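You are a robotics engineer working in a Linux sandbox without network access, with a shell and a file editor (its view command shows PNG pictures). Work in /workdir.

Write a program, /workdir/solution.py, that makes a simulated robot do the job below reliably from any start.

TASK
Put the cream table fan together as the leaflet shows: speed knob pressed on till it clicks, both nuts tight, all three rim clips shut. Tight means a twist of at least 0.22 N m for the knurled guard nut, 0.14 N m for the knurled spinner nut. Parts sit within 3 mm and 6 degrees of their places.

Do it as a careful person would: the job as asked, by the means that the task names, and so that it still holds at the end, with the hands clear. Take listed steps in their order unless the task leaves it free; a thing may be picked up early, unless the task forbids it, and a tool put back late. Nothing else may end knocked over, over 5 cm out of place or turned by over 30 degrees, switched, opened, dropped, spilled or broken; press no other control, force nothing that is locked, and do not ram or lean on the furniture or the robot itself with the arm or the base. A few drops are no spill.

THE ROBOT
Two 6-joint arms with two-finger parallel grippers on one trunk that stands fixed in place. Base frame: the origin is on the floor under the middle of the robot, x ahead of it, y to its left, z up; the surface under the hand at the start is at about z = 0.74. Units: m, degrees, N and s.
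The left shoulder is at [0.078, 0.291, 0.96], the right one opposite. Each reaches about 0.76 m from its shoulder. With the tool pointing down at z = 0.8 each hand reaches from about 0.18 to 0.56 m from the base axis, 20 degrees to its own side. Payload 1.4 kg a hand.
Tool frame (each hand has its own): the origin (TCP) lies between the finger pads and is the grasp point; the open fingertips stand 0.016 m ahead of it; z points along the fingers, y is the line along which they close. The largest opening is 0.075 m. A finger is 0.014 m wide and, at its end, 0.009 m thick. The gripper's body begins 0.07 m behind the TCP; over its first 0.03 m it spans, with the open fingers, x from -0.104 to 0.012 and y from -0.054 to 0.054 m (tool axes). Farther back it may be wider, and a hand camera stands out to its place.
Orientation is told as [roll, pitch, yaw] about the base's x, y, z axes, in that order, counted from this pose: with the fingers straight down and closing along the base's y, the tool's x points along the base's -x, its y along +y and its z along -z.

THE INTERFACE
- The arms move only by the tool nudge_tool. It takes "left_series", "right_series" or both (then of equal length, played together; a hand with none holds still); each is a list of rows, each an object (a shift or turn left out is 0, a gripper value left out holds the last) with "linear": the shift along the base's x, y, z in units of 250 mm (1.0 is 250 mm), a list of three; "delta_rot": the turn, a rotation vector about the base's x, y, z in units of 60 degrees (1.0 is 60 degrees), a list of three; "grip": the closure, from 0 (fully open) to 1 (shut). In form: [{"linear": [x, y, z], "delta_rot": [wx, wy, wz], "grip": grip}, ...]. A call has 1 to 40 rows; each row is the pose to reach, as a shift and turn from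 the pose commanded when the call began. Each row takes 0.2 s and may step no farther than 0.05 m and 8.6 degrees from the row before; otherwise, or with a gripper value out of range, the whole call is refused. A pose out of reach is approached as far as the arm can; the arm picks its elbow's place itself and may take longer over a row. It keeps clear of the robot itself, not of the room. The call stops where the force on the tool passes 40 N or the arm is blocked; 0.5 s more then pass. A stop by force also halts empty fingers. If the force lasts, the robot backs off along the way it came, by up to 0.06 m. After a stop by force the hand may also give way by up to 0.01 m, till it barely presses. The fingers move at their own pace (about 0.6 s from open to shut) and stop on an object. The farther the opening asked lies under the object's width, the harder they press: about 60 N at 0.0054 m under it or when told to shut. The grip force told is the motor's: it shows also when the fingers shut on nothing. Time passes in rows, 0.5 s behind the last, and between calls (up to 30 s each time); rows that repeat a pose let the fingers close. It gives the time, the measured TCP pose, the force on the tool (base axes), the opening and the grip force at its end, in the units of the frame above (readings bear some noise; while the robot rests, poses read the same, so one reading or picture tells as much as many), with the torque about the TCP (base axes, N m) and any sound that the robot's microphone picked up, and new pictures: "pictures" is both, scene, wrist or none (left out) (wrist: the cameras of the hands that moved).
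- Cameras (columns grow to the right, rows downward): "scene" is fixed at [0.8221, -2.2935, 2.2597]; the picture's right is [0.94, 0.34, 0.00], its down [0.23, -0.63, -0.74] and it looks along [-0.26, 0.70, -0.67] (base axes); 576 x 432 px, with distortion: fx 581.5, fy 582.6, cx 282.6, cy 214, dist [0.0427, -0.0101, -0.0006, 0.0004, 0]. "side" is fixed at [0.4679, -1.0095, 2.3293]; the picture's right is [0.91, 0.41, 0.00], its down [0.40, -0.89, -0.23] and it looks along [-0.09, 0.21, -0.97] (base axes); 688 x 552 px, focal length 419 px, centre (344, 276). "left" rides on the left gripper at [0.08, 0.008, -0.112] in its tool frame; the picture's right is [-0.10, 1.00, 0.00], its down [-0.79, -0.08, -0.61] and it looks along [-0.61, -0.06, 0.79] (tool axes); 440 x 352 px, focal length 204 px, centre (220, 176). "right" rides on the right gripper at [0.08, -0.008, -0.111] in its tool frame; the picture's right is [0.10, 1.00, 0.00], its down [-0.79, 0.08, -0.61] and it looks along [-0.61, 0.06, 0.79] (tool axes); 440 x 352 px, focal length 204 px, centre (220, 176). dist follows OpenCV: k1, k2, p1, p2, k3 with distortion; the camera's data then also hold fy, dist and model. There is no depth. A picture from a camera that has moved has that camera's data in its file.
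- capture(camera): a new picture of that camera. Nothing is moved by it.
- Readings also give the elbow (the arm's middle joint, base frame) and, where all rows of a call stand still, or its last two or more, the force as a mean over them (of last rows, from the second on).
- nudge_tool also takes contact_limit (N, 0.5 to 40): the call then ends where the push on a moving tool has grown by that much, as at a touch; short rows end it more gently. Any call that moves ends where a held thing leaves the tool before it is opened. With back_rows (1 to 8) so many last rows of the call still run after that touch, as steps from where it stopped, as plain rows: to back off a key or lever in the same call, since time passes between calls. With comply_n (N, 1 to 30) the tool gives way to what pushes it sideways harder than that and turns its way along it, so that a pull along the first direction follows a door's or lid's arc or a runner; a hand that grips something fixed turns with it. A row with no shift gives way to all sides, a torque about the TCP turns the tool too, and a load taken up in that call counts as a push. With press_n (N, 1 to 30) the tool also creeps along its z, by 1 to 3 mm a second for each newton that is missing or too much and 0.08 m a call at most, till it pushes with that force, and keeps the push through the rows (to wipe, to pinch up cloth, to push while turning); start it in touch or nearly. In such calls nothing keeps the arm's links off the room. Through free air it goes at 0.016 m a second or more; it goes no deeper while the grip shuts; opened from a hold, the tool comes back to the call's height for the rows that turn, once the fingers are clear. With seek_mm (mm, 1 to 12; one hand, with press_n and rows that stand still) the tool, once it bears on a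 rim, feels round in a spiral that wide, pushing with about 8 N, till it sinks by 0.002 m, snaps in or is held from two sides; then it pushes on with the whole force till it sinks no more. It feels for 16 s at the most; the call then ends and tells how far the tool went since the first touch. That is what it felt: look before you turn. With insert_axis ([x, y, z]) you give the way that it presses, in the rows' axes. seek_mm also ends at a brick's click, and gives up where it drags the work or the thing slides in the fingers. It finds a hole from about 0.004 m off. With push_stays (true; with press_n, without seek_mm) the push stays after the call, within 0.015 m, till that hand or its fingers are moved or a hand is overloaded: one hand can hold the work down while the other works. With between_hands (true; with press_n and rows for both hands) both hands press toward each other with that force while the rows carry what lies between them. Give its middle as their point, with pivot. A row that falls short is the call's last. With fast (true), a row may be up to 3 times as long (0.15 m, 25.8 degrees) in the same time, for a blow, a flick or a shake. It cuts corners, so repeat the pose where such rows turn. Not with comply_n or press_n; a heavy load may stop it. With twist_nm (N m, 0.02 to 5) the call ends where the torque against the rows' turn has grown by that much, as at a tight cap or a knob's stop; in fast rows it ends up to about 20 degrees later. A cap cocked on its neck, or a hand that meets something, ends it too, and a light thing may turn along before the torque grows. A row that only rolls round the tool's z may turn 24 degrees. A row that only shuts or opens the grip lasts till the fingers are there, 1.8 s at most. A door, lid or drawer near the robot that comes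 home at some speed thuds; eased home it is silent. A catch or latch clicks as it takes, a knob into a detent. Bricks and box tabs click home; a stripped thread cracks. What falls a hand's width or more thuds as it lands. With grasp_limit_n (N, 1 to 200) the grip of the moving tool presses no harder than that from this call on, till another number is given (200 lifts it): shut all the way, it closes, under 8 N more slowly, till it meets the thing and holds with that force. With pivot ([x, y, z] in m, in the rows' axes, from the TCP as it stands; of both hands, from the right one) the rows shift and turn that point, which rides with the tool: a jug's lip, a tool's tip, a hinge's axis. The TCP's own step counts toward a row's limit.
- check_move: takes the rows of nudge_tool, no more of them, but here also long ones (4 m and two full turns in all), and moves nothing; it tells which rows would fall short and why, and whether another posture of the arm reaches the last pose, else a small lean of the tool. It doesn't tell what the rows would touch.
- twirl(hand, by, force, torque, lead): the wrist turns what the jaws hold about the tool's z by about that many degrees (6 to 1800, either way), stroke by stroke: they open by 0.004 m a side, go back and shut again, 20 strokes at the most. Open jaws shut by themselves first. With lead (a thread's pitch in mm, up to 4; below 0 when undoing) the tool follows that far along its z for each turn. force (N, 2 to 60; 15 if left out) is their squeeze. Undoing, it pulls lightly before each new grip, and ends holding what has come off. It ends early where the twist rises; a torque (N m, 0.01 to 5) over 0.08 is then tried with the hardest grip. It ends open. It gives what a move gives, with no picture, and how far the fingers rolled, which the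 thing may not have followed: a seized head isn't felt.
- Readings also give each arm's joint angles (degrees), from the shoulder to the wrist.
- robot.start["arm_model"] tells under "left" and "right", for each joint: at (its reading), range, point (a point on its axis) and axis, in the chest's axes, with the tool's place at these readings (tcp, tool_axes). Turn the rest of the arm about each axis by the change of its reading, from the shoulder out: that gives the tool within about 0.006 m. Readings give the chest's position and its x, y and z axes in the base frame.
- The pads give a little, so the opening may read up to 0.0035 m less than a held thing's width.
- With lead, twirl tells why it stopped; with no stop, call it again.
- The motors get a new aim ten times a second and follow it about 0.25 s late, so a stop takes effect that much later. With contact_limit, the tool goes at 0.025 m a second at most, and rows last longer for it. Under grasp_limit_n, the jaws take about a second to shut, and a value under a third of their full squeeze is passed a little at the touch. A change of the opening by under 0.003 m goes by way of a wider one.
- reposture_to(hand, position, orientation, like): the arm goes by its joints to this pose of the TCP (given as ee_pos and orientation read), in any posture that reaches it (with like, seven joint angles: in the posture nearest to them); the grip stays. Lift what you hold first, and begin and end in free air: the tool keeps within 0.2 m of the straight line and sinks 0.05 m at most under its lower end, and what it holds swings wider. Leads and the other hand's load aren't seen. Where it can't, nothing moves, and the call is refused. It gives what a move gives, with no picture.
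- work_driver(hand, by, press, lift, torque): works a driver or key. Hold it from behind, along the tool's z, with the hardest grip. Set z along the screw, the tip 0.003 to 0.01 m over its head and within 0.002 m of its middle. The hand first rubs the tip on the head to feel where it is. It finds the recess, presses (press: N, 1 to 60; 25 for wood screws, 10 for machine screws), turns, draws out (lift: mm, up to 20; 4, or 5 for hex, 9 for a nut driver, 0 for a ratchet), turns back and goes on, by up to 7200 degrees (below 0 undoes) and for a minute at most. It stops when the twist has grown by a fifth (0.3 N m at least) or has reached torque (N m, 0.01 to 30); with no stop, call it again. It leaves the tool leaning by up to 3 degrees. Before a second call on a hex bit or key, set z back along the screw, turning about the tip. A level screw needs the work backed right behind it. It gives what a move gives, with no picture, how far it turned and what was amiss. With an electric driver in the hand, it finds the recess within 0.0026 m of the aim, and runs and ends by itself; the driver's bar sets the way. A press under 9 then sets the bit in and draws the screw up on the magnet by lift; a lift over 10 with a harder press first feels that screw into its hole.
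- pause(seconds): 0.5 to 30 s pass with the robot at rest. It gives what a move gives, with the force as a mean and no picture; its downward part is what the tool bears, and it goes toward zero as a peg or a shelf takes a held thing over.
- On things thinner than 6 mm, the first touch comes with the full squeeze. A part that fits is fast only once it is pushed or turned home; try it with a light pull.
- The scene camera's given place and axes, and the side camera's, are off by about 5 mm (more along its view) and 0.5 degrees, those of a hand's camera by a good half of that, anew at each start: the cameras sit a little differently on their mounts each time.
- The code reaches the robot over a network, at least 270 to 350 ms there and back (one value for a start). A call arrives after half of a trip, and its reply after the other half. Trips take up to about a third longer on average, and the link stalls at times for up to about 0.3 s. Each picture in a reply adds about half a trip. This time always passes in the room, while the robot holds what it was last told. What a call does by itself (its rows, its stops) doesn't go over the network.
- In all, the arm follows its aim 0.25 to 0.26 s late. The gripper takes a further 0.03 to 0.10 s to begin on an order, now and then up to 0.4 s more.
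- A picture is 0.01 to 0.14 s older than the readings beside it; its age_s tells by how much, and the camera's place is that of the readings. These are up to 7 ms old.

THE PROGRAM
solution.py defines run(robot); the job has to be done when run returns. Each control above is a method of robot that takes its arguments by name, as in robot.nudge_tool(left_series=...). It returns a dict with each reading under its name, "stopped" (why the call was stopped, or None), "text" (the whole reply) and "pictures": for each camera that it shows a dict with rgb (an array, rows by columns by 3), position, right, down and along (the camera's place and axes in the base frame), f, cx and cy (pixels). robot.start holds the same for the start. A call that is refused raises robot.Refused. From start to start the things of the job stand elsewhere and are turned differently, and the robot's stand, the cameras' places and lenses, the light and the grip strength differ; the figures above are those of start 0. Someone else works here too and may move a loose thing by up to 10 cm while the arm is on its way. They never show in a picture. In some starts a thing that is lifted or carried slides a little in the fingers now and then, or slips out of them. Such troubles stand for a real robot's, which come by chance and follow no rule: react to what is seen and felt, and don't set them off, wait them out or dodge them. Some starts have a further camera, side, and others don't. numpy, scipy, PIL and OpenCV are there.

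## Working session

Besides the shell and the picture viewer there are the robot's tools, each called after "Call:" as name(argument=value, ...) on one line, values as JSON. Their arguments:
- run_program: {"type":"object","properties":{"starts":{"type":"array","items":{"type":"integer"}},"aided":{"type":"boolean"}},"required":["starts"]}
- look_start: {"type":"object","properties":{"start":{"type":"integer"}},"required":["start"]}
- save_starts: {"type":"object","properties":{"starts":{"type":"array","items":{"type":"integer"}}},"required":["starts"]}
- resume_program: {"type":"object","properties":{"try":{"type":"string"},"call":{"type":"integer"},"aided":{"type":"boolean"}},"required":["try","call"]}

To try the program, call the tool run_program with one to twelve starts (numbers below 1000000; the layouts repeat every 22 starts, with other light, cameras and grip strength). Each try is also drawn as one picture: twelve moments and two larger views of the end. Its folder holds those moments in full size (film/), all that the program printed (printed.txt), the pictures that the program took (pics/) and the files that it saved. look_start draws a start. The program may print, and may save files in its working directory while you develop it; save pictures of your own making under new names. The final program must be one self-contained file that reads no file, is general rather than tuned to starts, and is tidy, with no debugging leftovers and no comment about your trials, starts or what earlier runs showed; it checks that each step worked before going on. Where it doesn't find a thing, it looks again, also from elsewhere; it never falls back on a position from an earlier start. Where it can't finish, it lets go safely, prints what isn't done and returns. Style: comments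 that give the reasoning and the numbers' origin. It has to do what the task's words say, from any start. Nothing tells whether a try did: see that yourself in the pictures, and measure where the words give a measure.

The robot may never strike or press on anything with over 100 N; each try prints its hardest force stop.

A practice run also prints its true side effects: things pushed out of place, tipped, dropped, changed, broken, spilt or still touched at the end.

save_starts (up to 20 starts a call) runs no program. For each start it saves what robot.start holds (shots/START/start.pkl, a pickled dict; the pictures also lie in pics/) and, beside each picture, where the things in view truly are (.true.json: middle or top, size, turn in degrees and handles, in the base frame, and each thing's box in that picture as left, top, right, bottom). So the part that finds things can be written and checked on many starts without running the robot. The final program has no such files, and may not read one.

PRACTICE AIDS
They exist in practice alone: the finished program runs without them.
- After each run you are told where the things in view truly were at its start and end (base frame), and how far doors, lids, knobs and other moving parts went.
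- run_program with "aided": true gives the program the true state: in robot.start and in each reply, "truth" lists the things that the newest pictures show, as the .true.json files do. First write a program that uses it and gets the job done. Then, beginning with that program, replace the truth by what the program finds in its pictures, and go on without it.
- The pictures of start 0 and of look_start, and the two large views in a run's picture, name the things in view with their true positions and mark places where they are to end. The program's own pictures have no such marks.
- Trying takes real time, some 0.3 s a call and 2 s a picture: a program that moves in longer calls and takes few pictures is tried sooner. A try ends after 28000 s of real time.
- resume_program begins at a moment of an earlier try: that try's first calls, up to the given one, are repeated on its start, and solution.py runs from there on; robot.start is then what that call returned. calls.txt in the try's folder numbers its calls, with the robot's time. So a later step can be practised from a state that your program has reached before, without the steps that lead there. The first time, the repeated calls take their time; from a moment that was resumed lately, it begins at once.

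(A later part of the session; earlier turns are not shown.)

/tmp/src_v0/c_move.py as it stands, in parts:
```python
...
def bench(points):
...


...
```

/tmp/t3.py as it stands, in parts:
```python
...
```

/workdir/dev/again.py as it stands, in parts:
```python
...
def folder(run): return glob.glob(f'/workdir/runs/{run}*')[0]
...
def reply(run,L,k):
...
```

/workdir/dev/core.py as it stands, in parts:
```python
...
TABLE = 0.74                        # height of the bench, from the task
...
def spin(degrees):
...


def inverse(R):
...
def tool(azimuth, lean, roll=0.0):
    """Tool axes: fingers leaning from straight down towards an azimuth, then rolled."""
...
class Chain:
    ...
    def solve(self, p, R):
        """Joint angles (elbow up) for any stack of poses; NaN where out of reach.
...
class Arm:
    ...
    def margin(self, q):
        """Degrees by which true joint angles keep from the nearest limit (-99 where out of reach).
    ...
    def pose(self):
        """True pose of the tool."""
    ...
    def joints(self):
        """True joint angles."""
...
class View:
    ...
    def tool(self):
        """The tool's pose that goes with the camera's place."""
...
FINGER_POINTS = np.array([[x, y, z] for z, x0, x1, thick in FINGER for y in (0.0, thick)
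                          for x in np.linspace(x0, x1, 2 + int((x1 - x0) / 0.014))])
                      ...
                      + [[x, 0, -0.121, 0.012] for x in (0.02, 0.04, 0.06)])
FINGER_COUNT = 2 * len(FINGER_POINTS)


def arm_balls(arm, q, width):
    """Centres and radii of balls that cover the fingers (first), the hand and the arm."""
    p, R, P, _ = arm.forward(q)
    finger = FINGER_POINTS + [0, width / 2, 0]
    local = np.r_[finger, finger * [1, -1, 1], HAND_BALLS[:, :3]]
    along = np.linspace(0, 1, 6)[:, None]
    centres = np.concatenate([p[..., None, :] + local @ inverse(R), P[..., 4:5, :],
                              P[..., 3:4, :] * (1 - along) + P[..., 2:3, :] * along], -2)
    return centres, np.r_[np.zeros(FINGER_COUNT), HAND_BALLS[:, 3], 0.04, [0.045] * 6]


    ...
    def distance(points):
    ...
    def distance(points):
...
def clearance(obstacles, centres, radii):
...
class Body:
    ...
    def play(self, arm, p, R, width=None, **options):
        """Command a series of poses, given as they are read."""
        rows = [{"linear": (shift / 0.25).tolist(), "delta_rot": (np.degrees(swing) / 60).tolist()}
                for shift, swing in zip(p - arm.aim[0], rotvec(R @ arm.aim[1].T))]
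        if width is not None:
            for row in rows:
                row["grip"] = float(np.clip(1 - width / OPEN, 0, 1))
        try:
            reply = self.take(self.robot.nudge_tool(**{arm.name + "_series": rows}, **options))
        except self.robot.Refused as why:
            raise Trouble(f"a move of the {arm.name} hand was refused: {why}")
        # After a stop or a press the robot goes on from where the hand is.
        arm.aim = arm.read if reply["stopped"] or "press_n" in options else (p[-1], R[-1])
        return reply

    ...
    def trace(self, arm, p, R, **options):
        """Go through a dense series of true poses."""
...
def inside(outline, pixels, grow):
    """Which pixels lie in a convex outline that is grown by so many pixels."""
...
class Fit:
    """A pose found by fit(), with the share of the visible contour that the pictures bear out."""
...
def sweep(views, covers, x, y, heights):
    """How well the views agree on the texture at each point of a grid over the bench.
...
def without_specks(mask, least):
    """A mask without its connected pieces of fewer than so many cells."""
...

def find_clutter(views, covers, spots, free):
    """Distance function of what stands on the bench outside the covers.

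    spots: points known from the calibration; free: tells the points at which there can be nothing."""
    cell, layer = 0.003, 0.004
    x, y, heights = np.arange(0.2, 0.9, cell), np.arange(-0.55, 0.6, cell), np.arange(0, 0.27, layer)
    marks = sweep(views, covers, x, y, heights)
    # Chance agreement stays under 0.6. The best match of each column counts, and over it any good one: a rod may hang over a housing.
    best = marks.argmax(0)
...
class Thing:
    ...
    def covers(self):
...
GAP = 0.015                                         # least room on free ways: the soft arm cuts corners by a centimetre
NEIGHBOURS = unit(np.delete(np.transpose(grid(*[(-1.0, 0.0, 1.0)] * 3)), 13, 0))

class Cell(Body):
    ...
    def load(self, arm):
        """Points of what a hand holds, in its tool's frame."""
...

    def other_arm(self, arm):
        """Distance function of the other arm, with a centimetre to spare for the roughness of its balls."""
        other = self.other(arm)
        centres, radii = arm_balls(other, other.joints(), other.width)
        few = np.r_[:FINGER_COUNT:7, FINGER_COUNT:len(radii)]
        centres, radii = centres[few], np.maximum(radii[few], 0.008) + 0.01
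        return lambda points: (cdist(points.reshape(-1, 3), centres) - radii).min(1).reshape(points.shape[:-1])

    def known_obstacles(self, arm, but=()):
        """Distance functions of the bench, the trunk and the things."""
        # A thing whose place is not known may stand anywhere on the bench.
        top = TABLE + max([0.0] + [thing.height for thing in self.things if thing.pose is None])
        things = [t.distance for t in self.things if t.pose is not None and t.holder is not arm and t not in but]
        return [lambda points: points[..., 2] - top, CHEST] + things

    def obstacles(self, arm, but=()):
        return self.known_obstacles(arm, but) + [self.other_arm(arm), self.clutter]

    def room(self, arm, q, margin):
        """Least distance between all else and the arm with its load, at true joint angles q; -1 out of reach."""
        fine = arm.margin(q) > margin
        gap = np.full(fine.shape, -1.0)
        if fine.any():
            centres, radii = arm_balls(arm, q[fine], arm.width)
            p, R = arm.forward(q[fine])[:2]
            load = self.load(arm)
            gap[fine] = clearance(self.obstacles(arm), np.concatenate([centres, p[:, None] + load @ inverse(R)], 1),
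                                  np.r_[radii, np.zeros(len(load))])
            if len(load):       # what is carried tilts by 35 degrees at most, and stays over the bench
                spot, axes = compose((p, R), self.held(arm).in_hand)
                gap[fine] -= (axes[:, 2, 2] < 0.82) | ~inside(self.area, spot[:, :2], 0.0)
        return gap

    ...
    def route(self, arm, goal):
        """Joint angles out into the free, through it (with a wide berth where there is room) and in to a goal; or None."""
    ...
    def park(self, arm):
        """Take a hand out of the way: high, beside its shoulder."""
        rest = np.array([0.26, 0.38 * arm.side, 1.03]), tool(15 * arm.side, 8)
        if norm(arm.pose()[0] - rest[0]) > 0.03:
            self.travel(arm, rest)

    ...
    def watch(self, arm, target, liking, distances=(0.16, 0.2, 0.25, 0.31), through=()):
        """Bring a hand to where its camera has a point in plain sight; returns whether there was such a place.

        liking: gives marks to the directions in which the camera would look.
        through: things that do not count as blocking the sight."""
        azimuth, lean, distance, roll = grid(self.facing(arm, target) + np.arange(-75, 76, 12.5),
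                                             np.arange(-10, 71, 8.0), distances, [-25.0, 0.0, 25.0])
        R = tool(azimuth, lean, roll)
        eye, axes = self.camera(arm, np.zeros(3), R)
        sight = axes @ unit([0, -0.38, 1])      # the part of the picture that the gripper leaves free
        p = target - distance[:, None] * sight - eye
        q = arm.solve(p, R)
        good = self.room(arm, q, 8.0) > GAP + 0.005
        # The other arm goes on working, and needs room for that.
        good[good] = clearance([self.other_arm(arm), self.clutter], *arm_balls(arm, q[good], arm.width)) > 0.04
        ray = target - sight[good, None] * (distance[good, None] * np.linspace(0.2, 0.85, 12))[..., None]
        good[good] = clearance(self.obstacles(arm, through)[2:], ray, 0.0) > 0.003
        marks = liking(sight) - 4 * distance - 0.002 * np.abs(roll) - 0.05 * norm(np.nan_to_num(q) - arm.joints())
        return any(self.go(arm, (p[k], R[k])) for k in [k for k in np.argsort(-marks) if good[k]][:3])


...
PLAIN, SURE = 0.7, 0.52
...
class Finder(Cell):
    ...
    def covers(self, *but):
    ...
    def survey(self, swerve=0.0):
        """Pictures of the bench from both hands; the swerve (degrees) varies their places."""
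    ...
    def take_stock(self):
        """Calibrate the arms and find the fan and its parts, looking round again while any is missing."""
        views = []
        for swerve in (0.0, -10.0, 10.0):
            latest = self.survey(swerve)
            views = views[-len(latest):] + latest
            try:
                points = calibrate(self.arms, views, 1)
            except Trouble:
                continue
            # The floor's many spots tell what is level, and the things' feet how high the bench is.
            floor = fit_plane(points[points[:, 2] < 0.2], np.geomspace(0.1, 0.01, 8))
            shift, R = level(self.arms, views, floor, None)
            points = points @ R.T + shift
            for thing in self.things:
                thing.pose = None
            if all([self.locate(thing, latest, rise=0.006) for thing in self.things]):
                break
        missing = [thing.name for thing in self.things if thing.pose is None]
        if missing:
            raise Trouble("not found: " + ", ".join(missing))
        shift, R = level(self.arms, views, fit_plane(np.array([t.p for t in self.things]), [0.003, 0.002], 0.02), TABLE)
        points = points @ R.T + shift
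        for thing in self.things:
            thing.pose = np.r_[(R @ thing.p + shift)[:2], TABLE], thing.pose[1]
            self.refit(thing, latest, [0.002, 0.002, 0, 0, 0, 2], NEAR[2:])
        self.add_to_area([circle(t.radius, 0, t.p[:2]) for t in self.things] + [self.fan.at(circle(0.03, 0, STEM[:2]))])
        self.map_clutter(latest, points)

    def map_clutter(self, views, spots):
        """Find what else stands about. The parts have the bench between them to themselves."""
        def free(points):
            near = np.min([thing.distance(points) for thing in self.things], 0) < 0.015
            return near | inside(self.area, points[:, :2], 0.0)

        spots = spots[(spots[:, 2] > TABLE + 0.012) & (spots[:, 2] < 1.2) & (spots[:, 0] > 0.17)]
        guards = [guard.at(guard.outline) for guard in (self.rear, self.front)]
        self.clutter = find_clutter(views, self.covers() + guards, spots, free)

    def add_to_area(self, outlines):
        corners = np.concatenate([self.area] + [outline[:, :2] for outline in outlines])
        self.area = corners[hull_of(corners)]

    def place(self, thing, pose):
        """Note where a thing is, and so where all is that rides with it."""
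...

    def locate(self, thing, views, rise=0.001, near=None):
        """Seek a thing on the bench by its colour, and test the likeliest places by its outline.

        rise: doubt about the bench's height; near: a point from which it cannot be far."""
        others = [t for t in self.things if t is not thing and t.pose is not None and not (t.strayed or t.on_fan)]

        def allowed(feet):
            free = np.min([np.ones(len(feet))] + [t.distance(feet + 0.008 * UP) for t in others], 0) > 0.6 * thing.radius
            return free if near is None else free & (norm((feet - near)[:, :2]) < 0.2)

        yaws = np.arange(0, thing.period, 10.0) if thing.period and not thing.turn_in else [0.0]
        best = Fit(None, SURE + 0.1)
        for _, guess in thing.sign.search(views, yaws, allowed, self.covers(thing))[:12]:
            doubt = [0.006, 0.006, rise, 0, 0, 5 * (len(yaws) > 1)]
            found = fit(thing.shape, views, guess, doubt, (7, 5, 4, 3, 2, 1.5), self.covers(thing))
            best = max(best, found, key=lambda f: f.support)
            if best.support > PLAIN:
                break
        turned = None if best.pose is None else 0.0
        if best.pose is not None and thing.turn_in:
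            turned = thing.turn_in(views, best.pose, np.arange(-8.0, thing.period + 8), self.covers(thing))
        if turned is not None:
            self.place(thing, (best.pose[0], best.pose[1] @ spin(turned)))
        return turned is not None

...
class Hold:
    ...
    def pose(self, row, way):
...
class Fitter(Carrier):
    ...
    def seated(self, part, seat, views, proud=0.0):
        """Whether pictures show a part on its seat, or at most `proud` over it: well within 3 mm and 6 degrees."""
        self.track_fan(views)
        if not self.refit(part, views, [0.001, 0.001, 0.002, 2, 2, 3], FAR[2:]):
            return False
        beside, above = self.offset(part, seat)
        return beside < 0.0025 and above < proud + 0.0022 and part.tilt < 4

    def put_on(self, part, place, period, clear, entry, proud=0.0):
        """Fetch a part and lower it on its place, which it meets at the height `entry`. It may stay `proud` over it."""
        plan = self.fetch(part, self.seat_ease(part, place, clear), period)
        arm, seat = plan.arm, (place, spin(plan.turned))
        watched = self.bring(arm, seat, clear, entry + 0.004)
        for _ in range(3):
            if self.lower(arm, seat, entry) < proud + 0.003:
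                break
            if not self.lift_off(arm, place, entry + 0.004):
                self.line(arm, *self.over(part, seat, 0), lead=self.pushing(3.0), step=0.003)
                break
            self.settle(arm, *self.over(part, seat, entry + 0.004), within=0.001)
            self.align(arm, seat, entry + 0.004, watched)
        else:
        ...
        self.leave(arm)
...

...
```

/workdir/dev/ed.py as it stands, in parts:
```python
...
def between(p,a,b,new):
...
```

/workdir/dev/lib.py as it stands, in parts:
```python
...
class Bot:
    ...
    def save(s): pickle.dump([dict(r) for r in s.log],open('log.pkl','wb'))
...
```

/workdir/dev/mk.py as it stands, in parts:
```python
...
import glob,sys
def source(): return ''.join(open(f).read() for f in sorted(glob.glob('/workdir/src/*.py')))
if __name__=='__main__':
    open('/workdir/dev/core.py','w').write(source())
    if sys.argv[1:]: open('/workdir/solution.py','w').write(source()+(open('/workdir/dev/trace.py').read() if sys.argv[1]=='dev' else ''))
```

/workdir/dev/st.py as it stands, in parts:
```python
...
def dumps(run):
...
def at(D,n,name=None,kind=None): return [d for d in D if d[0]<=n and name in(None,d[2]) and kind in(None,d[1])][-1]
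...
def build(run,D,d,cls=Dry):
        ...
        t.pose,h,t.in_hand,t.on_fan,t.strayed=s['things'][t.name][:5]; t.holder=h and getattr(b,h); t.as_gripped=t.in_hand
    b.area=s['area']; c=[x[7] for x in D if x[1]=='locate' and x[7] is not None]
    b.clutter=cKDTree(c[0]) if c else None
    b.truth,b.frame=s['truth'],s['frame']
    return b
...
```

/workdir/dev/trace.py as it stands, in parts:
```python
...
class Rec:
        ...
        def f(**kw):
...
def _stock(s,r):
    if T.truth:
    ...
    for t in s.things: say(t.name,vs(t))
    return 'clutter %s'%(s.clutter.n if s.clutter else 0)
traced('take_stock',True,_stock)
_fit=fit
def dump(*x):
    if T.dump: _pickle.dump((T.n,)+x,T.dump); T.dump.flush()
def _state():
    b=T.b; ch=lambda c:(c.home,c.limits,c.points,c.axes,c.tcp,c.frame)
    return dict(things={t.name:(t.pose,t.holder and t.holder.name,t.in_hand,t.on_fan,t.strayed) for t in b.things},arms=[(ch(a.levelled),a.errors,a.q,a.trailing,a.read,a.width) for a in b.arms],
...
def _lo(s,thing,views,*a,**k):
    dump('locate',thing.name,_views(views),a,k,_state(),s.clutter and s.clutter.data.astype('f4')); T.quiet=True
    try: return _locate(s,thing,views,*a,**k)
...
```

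```bash
cd /workdir/dev; export OMP_NUM_THREADS=1 OPENBLAS_NUM_THREADS=1; python3 - <<'E'
s=open('st.py').read()
s=s.replace("""    b.area=s['area']; c=[x[7] for x in D if x[1]=='locate' and x[7] is not None]
    b.clutter=cKDTree(c[0]) if c else None
""","""    b.area=s['area']; f=folder(run)+'/clutter.npy'
    if os.path.exists(f): b.clutter=relief_distance(np.load(f).astype('f4'))
""")
open('st.py','w').write(s)
E
cat > t8.py <<'E'
from st import *
run='030_start77'; D=dumps(run); d=at(D,87); b=build(run,D,d); a=b.left
print(a.pose()[0],np.degrees(a.joints()),a.margin(a.joints()),np.degrees(a.told.limits).T)
c,r=arm_balls(a,a.joints(),a.width); print([ (f(c)-r).min().round(3) for f in b.obstacles(a)])
print(b.right.pose()[0],b.right.width,a.width)
rest=np.array([0.26,0.38,1.03]),tool(15,8)
for i in range(3):
    t0=time.time(); p=b.route(a,a.solve(*rest)); print(p and [len(x) for x in p],time.time()-t0)
E
python3 t8.py; grep "clutter" ../runs/030_start77/trace.txt
```

```text
[ 0.327 -0.034  0.897] [ 47.998  10.381 124.409  -0.455  87.03   23.254] 50.50999768039054 [[-148.  -88.    2.  -88.    2. -118.]
 [ 173.  118.  175.   88.  178.  118.]]
[np.float64(0.128), np.float64(0.032), np.float64(0.071), np.float64(0.097), np.float64(0.225), np.float64(0.204), np.float64(0.19), np.float64(0.12), np.float64(0.158), np.float64(0.035), np.float64(0.955)]
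[ 0.403 -0.164  0.818] 0.0504 0.0753
None 0.0006620883941650391
None 0.0006341934204101562
None 0.0005915164947509766
  55   117 = -> None clutter 252 cpu18
```

```bash
cd /workdir/dev; export OMP_NUM_THREADS=1 OPENBLAS_NUM_THREADS=1; cat >> t8.py <<'E'
q=a.solve(*rest); print(np.degrees(q),a.margin(q),np.degrees(a.errors[:6]))
for p,l in (([0.26,0.38,1.03],8),([0.28,0.38,1.03],15),([0.29,0.37,1.04],22),([0.30,0.36,1.05],25)):
    q=a.solve(np.array(p),tool(15,l)); print(np.degrees(q),a.margin(q))
E
python3 t8.py | tail -5
```

```text
[-21.05   -8.146 100.752  80.26   89.271  -5.987] 1.8695137758906213 [ 1.234 -0.17  -0.081 -5.871  0.023  0.189]
[-21.05   -8.146 100.752  80.26   89.271  -5.987] 1.8695137758906213
[-19.848 -10.502 102.799  73.577  88.842  -4.688] 8.551720830494121
[-17.004 -15.106 104.891  69.055  89.306  -1.859] 13.073809993763966
[-13.843 -15.833 103.722  67.944  90.504   1.064] 14.184969903752018
```

```bash
cd /workdir; export OMP_NUM_THREADS=1 OPENBLAS_NUM_THREADS=1; python3 - <<'E'
import sys; sys.path.insert(0,'dev'); from ed import *
sub('f_plan.py','np.array([0.26, 0.38 * arm.side, 1.03]), tool(15 * arm.side, 8)','np.array([0.28, 0.38 * arm.side, 1.04]), tool(15 * arm.side, 22)')
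between('f_plan.py','    def other_arm(self, arm):','    def known_obstacles','''    def other_arm(self, arm):
        """Distance function of the other arm, with a centimetre to spare for the roughness of its balls."""
        other = self.other(arm)
        centres, radii = arm_balls(other, other.joints(), other.width)
        few = np.r_[:FINGER_COUNT:7, FINGER_COUNT:len(radii)]
        centres, radii = centres[few], np.maximum(radii[few], 0.008) + 0.01
        radii[-FOREARM:] += FOREARM_BERTH
        return lambda points: (cdist(points.reshape(-1, 3), centres) - radii).min(1).reshape(points.shape[:-1])

    def between_arms(self, arm, centres, radii):
        """How far an arm's balls keep from the other arm."""
        return clearance([self.other_arm(arm)], centres, radii + FOREARM_BERTH * (np.arange(len(radii))[::-1] < FOREARM))

''')
sub('f_plan.py','''NEIGHBOURS =''','''FOREARM_BERTH = 0.03                                # the robot itself stops a hand 4 cm from the other forearm
NEIGHBOURS =''')
sub('f_plan.py','''            gap[fine] = clearance(self.obstacles(arm), np.concatenate([centres, p[:, None] + load @ inverse(R)], 1),
                                  np.r_[radii, np.zeros(len(load))])
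''','''            centres, radii = np.concatenate([p[:, None] + load @ inverse(R), centres], 1), np.r_[np.zeros(len(load)), radii]
            gap[fine] = np.minimum(clearance(self.known_obstacles(arm) + [self.clutter], centres, radii),
                                   self.between_arms(arm, centres, radii))
''')
sub('f_plan.py','''        good[good] = clearance([self.other_arm(arm), self.clutter], *arm_balls(arm, q[good], arm.width)) > 0.04
''','''        balls = arm_balls(arm, q[good], arm.width)
        good[good] = np.minimum(self.between_arms(arm, *balls), clearance([self.clutter], *balls)) > 0.04
''')
sub('f_plan.py','clearance(self.obstacles(arm, through)[2:], ray, 0.0)','clearance(self.known_obstacles(arm, through)[2:] + [self.other_arm(arm), self.clutter], ray, 0.0)')
between('f_plan.py','    def obstacles(self','    def room(','')
s=open('src/c_move.py').read()
sub('c_move.py','''FINGER_COUNT = 2 * len(FINGER_POINTS)
''','''FINGER_COUNT = 2 * len(FINGER_POINTS)
FOREARM = 6     # balls along it
''')
sub('c_move.py','"""Centres and radii of balls that cover the fingers (first), the hand and the arm."""','"""Centres and radii of balls that cover the fingers (first), the hand and the forearm (last)."""')
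sub('c_move.py','along = np.linspace(0, 1, 6)[:, None]','along = np.linspace(0, 1, FOREARM)[:, None]')
sub('c_move.py','[0.045] * 6]','[0.045] * FOREARM]')
sub('c_move.py','''        # After a stop or a press the robot goes on from where the hand is.
        arm.aim = arm.read if reply["stopped"] or "press_n" in options else (p[-1], R[-1])
''','''        # After a stop the robot goes on from where the hand is.
        arm.aim = arm.read if reply["stopped"] else (p[-1], R[-1])
''')
# clutter: relief and its distance apart
between('d_unknown.py','def find_clutter(',None,'''VOXEL, CORNER = 0.005, np.array([0.0, -0.8, TABLE])     # of the clutter's relief


def relief(points):
    """The height, in voxels, of the highest point over each place of the bench."""
    top = np.zeros((240, 320), np.float32)
    cells = ((points - CORNER) / VOXEL).round().astype(int)
    cells = cells[((cells[:, :2] >= 0) & (cells[:, :2] < top.shape)).all(1)]
    np.maximum.at(top, (cells[:, 0], cells[:, 1]), cells[:, 2])
    # A plain face shows only its edges: gaps of up to 5 cm are closed.
    return cv2.morphologyEx(top, cv2.MORPH_CLOSE, cv2.getStructuringElement(cv2.MORPH_ELLIPSE, (11, 11)))


def relief_distance(top):
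    """Distance function of a relief; all under it is taken for solid."""
    air = np.maximum(np.arange(100), 1) > top[..., None]
    air[0, 0, 0] = False
    field = ndimage.distance_transform_edt(air, VOXEL).astype(np.float32)
    return lambda points: ndimage.map_coordinates(field, np.moveaxis((points - CORNER) / VOXEL, -1, 0), order=1, mode="nearest")


def find_surfaces(views, covers):
    """Points on what stands on the bench outside the covers."""
    x, y, heights = np.arange(0.2, 0.9, 0.003), np.arange(-0.55, 0.6, 0.003), np.arange(0, 0.27, 0.004)
    marks = sweep(views, covers, x, y, heights)
    # Chance agreement stays under 0.6. The best match of each column counts, and over it any good one: a rod
    # may hang over a housing.
    solid = (marks > 0.6) & (marks == ndimage.maximum_filter1d(marks, 7, 0))
    solid &= np.arange(len(heights))[:, None, None] >= marks.argmax(0)
    solid[heights < 0.012] = False      # what is flatter is in nobody's way
    k, i, j = np.nonzero(without_specks(ndimage.maximum_filter1d(solid, 3, 0), 70) & solid)
    return np.c_[x[i], y[j], TABLE + heights[k]]
''')
between('g_find.py','    def map_clutter(','    def add_to_area','''    def map_clutter(self, views, spots):
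        """Find what else stands about, from the views and from the spots that the calibration has found."""
        def foreign(points):    # the parts have the bench between them to themselves
            apart = np.min([thing.distance(points) for thing in self.things], 0) > 0.015
            return points[apart & ~inside(self.area, points[:, :2], 0.0)]

        guards = [guard.at(guard.outline) for guard in (self.rear, self.front)]
        top = relief(foreign(find_surfaces(views, self.covers() + guards)))
        top *= without_specks(top > 0, 300)     # a straight edge matches at any height, which leaves small islands
        spots = foreign(spots[(spots[:, 2] > TABLE + 0.012) & (spots[:, 2] < 1.2) & (spots[:, 0] > 0.17)])
        if len(spots) > 3:
            top = np.maximum(top, relief(spots[cKDTree(spots).query(spots, 3)[0][:, 2] < 0.03]))
        self.clutter = relief_distance(top)

''')
sub('g_find.py','self.covers(thing))[:12]:','self.covers(thing))[:25]:')
sub('g_find.py','doubt = [0.006, 0.006, rise, 0, 0, 5 * (len(yaws) > 1)]','doubt = [0.006, 0.006, rise, tilt, tilt, 5 * (len(yaws) > 1)]')
sub('g_find.py','def locate(self, thing, views, rise=0.001, near=None):','def locate(self, thing, views, rise=0.001, tilt=0.0, near=None):')
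sub('g_find.py',"rise: doubt about the bench's height; near","rise, tilt: doubt about the bench's height and slope; near")
sub('g_find.py','latest, rise=0.006)','latest, 0.008, 0.7)')
sub('g_find.py','best = Fit(None, SURE + 0.1)','best = Fit(None, SURE + 0.05)')
sub('g_find.py','TABLE], thing.pose[1]\n','TABLE], spin(thing.yaw)\n')
sub('i_build.py','return beside < 0.0025 and above','return beside < 0.004 and above')
sub('i_build.py','''over it: well within 3 mm and 6 degrees."""''','''over it.

        On its seat it is centred by its fit, so sideways the pictures need only rule out that it lies beside it."""''')
t=open('dev/trace.py').read()
t=t.replace("return 'clutter %s'%(s.clutter.n if s.clutter else 0)","return ''").replace("s.clutter and s.clutter.data.astype('f4')","None")
t=t.replace("_fit=fit\n","_fit=fit\n_rd=relief_distance\ndef relief_distance(top):\n    np.save('clutter.npy',top.astype('u1')); return _rd(top)\n")
open('dev/trace.py','w').write(t)
E
python3 dev/mk.py; cd dev; cat > t9.py <<'E'
from sv import *
import core
for run in sys.argv[1:]:
    b,V=survey(run,Fitter); out=[]
    f=core.fit
    def g(*a,**k):
        r=f(*a,**k); out.append('%.2f'%r.support); return r
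    core.fit=g
    for t in b.things: t.pose=None
    for t in b.things: out.append('| '+t.name[:5]); out.append(str(b.locate(t,V,0.008,0.7))[0])
    core.fit=f; print(run,' '.join(out))
E
(python3 t9.py 030_start86 031_start86 031_start109 & python3 t9.py 031_start104 031_start102 030_start73; wait); cat t3.py
```

```text
030_start86 | fan 0.00 0.00 0.00 0.00 0.00 0.00 0.00 0.00 0.00 0.00 0.00 0.00 0.00 0.00 0.00 0.00 0.00 0.00 0.00 0.00 0.00 0.00 0.00 0.00 0.00 F | front 0.00 0.00 0.00 0.00 0.00 0.00 0.00 0.00 0.00 0.00 0.00 0.00 0.00 0.00 0.00 0.00 0.00 0.00 0.00 0.00 0.00 0.00 0.00 0.00 0.00 F | prope 0.00 0.00 0.00 0.00 0.00 0.00 0.00 0.00 0.00 0.00 0.00 0.00 0.00 0.00 0.00 0.00 0.00 0.00 0.00 0.00 0.00 0.00 0.00 0.00 0.00 F | rear  0.00 0.00 0.00 0.00 0.00 0.00 0.00 0.00 0.00 0.00 0.00 0.00 0.00 0.00 0.00 0.00 0.00 0.00 0.00 0.00 0.00 0.00 0.00 0.00 F | guard 0.00 0.00 0.00 0.00 0.00 0.00 0.00 0.00 0.00 0.00 0.00 0.00 0.00 0.00 0.00 0.00 0.00 0.00 0.00 0.00 0.00 0.00 0.00 0.00 0.00 F | speed 0.00 0.00 0.00 0.00 0.00 0.00 0.00 0.00 0.00 0.00 0.00 0.00 0.00 0.00 0.00 0.00 0.00 0.00 0.00 0.00 0.00 0.00 0.00 0.00 0.00 F | spinn 0.00 0.00 0.00 0.00 0.00 0.00 0.00 0.00 0.00 0.00 0.00 0.00 0.00 0.00 0.00 0.00 0.00 0.00 0.00 0.00 0.00 0.00 0.00 0.00 0.00 F
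031_start86 | fan 0.00 0.00 0.00 0.00 0.00 0.00 0.00 0.00 0.00 0.00 0.00 0.00 0.00 0.00 0.00 0.00 0.00 0.00 0.00 0.00 0.00 0.00 0.00 0.00 0.00 F | front 0.00 0.00 0.00 0.00 0.00 0.00 0.00 0.00 0.00 0.00 0.00 0.00 0.00 0.00 0.00 0.00 0.00 0.00 0.00 0.00 0.00 0.00 0.00 0.00 0.00 F | prope 0.00 0.00 0.00 0.00 0.00 0.00 0.00 0.00 0.00 0.00 0.00 0.00 0.00 0.00 0.00 0.00 0.00 0.00 0.00 F | rear  0.00 0.00 0.00 0.00 0.00 0.00 0.00 0.00 0.00 0.00 0.00 0.00 0.00 0.00 0.00 0.00 0.00 0.00 0.00 0.00 0.00 0.00 0.00 0.00 0.00 F | guard 0.00 0.00 0.00 0.00 0.00 0.00 0.00 0.00 0.00 0.00 0.00 0.00 0.00 0.00 0.00 0.00 0.00 0.00 0.00 0.00 0.00 0.00 0.00 0.00 0.00 F | speed 0.00 0.00 0.00 0.00 0.00 0.00 0.00 0.00 0.00 0.00 0.00 0.00 0.00 0.00 0.00 0.00 0.00 0.00 0.00 0.00 0.00 0.00 0.00 0.00 0.00 F | spinn 0.00 0.00 0.00 0.00 0.00 0.00 0.00 0.00 0.00 0.00 0.00 0.00 0.00 0.00 0.00 0.00 0.00 0.00 0.00 0.00 0.00 0.00 0.00 0.00 0.00 F
031_start109 | fan 0.00 0.00 0.00 0.00 0.00 0.00 0.00 0.00 0.00 0.00 0.00 0.00 0.00 0.00 0.00 0.00 0.00 0.00 0.00 0.00 0.00 0.00 0.00 0.00 0.00 F | front 0.00 0.00 0.00 0.00 0.00 0.00 0.00 0.00 0.00 0.00 0.00 0.00 0.00 0.00 0.00 0.00 0.00 0.00 0.00 0.00 0.00 0.00 0.00 0.00 0.00 F | prope 0.00 0.00 0.00 0.00 0.00 0.00 0.00 0.00 0.00 0.00 0.00 0.00 0.00 0.00 0.00 0.00 0.00 0.00 F | rear  0.00 0.00 0.00 0.00 0.00 0.00 0.00 0.00 0.00 0.00 0.00 0.00 0.00 0.00 0.00 0.00 0.00 0.00 0.00 0.00 0.00 0.00 0.00 0.00 0.00 F | guard 0.00 0.00 0.00 0.00 0.00 0.00 0.00 0.00 0.00 0.00 0.00 0.00 0.00 0.00 0.00 0.00 0.00 0.00 0.00 0.00 0.00 0.00 0.00 0.00 0.00 F | speed 0.00 0.00 0.00 0.00 0.00 0.00 0.00 0.00 0.00 0.00 0.00 0.00 0.00 0.00 0.00 0.00 0.00 0.00 0.00 0.00 0.00 0.00 0.00 0.00 0.00 F | spinn 0.00 0.00 0.00 0.00 0.00 0.00 0.00 0.00 0.00 0.00 0.00 0.00 0.00 0.00 0.00 0.00 0.00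 0.00 0.00 0.00 0.00 0.00 0.00 0.00 0.00 F
031_start104 | fan 0.00 0.00 0.00 0.00 0.00 0.00 0.00 0.00 0.00 0.00 0.00 0.00 0.00 0.00 0.00 0.00 0.00 0.00 0.00 0.00 0.00 0.00 0.00 0.00 0.00 F | front 0.00 0.00 0.00 0.00 0.00 0.00 0.00 0.00 0.00 0.00 0.00 0.00 0.00 0.00 0.00 0.00 0.00 0.00 0.00 0.00 0.00 0.00 0.00 0.00 0.00 F | prope 0.00 0.00 0.00 0.00 0.00 0.00 0.00 0.00 0.00 0.00 0.00 0.00 0.00 0.00 0.00 F | rear  0.00 0.00 0.00 0.00 0.00 0.00 0.00 0.00 0.00 0.00 0.00 0.00 0.00 0.00 0.00 0.00 0.00 0.00 0.00 0.00 0.00 0.00 0.00 F | guard 0.00 0.00 0.00 0.00 0.00 0.00 0.00 0.00 0.00 0.00 0.00 0.00 0.00 0.00 0.00 0.00 0.00 0.00 0.00 0.00 0.00 0.00 0.00 0.00 0.00 F | speed 0.00 0.00 0.00 0.00 0.00 0.00 0.00 0.00 0.00 0.00 0.00 0.00 0.00 0.00 0.00 0.00 0.00 0.00 0.00 0.00 0.00 0.00 0.00 0.00 0.00 F | spinn 0.00 0.00 0.00 0.00 0.00 0.00 0.00 0.00 0.00 0.00 0.00 0.00 0.00 0.00 0.00 0.00 0.00 0.00 0.00 0.00 0.00 0.00 0.00 0.00 0.00 F
031_start102 | fan 0.00 0.00 0.00 0.00 0.00 0.00 0.00 0.00 0.00 0.00 0.00 0.00 0.00 0.00 0.00 0.00 0.00 0.00 0.00 0.00 0.00 0.00 0.00 0.00 0.00 F | front 0.00 0.00 0.00 0.00 0.00 0.00 0.00 0.00 0.00 0.00 0.00 0.00 0.00 0.00 0.00 0.00 0.00 0.00 0.00 0.00 0.00 0.00 0.00 0.00 0.00 F | prope 0.00 0.00 0.00 0.00 0.00 0.00 0.00 0.00 0.00 0.00 0.00 0.00 0.00 0.00 0.00 0.00 0.00 0.00 0.00 0.00 F | rear  0.00 0.00 0.00 0.00 0.00 0.00 0.00 0.00 0.00 0.00 0.00 0.00 0.00 0.00 0.00 0.00 0.00 0.00 0.00 0.00 0.00 0.00 0.00 0.00 0.00 F | guard 0.00 0.00 0.00 0.00 0.00 0.00 0.00 0.00 0.00 0.00 0.00 0.00 0.00 0.00 0.00 0.00 0.00 0.00 0.00 0.00 0.00 0.00 0.00 0.00 0.00 F | speed 0.00 0.00 0.00 0.00 0.00 0.00 0.00 0.00 0.00 0.00 0.00 0.00 0.00 0.00 0.00 0.00 0.00 0.00 0.00 0.00 0.00 0.00 0.00 0.00 0.00 F | spinn 0.00 0.00 0.00 0.00 0.00 0.00 0.00 0.00 0.00 0.00 0.00 0.00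 0.00 0.00 0.00 0.00 0.00 0.00 0.00 0.00 0.00 0.00 0.00 0.00 0.00 F
030_start73 | fan 0.00 0.00 0.00 0.00 0.00 0.00 0.00 0.00 0.00 0.00 0.00 0.00 0.00 0.00 0.00 0.00 0.00 0.00 0.00 0.00 0.00 0.00 0.00 0.00 0.00 F | front 0.00 0.00 0.00 0.00 0.00 0.00 0.00 0.00 0.00 0.00 0.00 0.00 0.00 0.00 0.00 0.00 0.00 0.00 0.00 0.00 0.00 0.00 0.00 0.00 0.00 F | prope 0.00 0.00 0.00 0.00 0.00 0.00 0.00 0.00 0.00 0.00 0.00 0.00 0.00 0.00 0.00 0.00 0.00 0.00 0.00 F | rear  0.00 0.00 0.00 0.00 0.00 0.00 0.00 0.00 0.00 0.00 0.00 0.00 0.00 0.00 0.00 0.00 0.00 0.00 0.00 0.00 0.00 0.00 0.00 0.00 F | guard 0.00 0.00 0.00 0.00 0.00 0.00 0.00 0.00 0.00 0.00 0.00 0.00 0.00 0.00 0.00 0.00 0.00 0.00 0.00 0.00 0.00 0.00 0.00 0.00 0.00 F | speed 0.00 0.00 0.00 0.00 0.00 0.00 0.00 0.00 0.00 0.00 0.00 0.00 0.00 0.00 0.00 0.00 0.00 0.00 0.00 0.00 0.00 0.00 0.00 0.00 0.00 F | spinn 0.00 0.00 0.00 0.00 0.00 0.00 0.00 0.00 0.00 0.00 0.00 0.00 0.00 0.00 0.00 0.00 0.00 0.00 0.00 0.00 0.00 0.00 0.00 0.00 0.00 F
from st import *
ims=[]
def tab(clip,angle): return (HINGE+block((-0.0015,0.0015),(-0.0085,0.0085),(-0.021,0.002))@about([0,-1,0],np.array(angle*1.)).T)@spin(clip).T
for run,n,n2,ang in (('030_start69',819,819,110),('030_start73',567,567,110),('030_start71',9999,9999,0)):
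    D=dumps(run); d=at(D,n,'front guard','fit')
    b=build(run,D,d); V=views(run,b,d); pose=d[5][0]
    ty=b.truth['front guard']['yaw']+b.frame[0]; pose=(pose[0],pose[1]@spin(wrap(ty-bearing(pose[1][:,0]),120)))
    out=[]
    for v in V:
        for c in CLIP_TURNS:
            m=pose[0]+pose[1]@tab(c,ang).mean(0); u=v.project(m)
            if (u>25).all() and (u<[415,327]).all() and not v.covered()[int(u[1]),int(u[0])]:
                out.append((norm(m-v.p),show(core,v,[(Shape(marks=[tab(c,ang)]),pose)],r=24,sc=4,centre=m)))
    out.sort(key=lambda x:x[0]); ims+=[o[1] for o in out[:16]]+[out[0][1]*0]*(16-len(out))
tile(ims,8)
```

```bash
cd /workdir/dev; export OMP_NUM_THREADS=1 OPENBLAS_NUM_THREADS=1; sed -i 's/    f=core.fit/    f=fit/' t9.py; echo "import core; core.fit=fit" >> st.py; (python3 t9.py 030_start86 031_start86 031_start109 & python3 t9.py 031_start104 031_start102 030_start73; wait) | cut -c1-250; python3 t3.py
```

```text
031_start104 | fan 0.79 T | front 0.85 T | prope 0.87 T | rear  0.86 T | guard 0.85 T | speed 0.95 T | spinn 0.13 0.05 0.31 0.27 0.29 0.28 0.17 0.35 0.27 0.17 0.91 T
031_start102 | fan 0.84 T | front 0.90 T | prope 0.90 T | rear  0.93 T | guard 0.95 T | speed 0.95 T | spinn 0.86 T
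030_start73 | fan 0.83 T | front 0.89 T | prope 0.92 T | rear  0.86 T | guard 0.41 0.93 T | speed 0.98 T | spinn 0.89 T
030_start86 | fan 0.22 0.28 0.17 0.18 0.09 0.75 T | front 0.88 T | prope 0.90 T | rear  0.82 T | guard 0.82 T | speed 0.95 T | spinn 0.26 0.90 T
031_start86 | fan 0.10 0.07 0.13 0.16 0.15 0.12 0.28 0.08 0.78 T | front 0.88 T | prope 0.90 T | rear  0.83 T | guard 0.82 T | speed 0.95 T | spinn 0.23 0.32 0.90 T
031_start109 | fan 0.82 T | front 0.81 T | prope 0.90 T | rear  0.89 T | guard 0.14 0.86 T | speed 0.93 T | spinn 0.82 T
```

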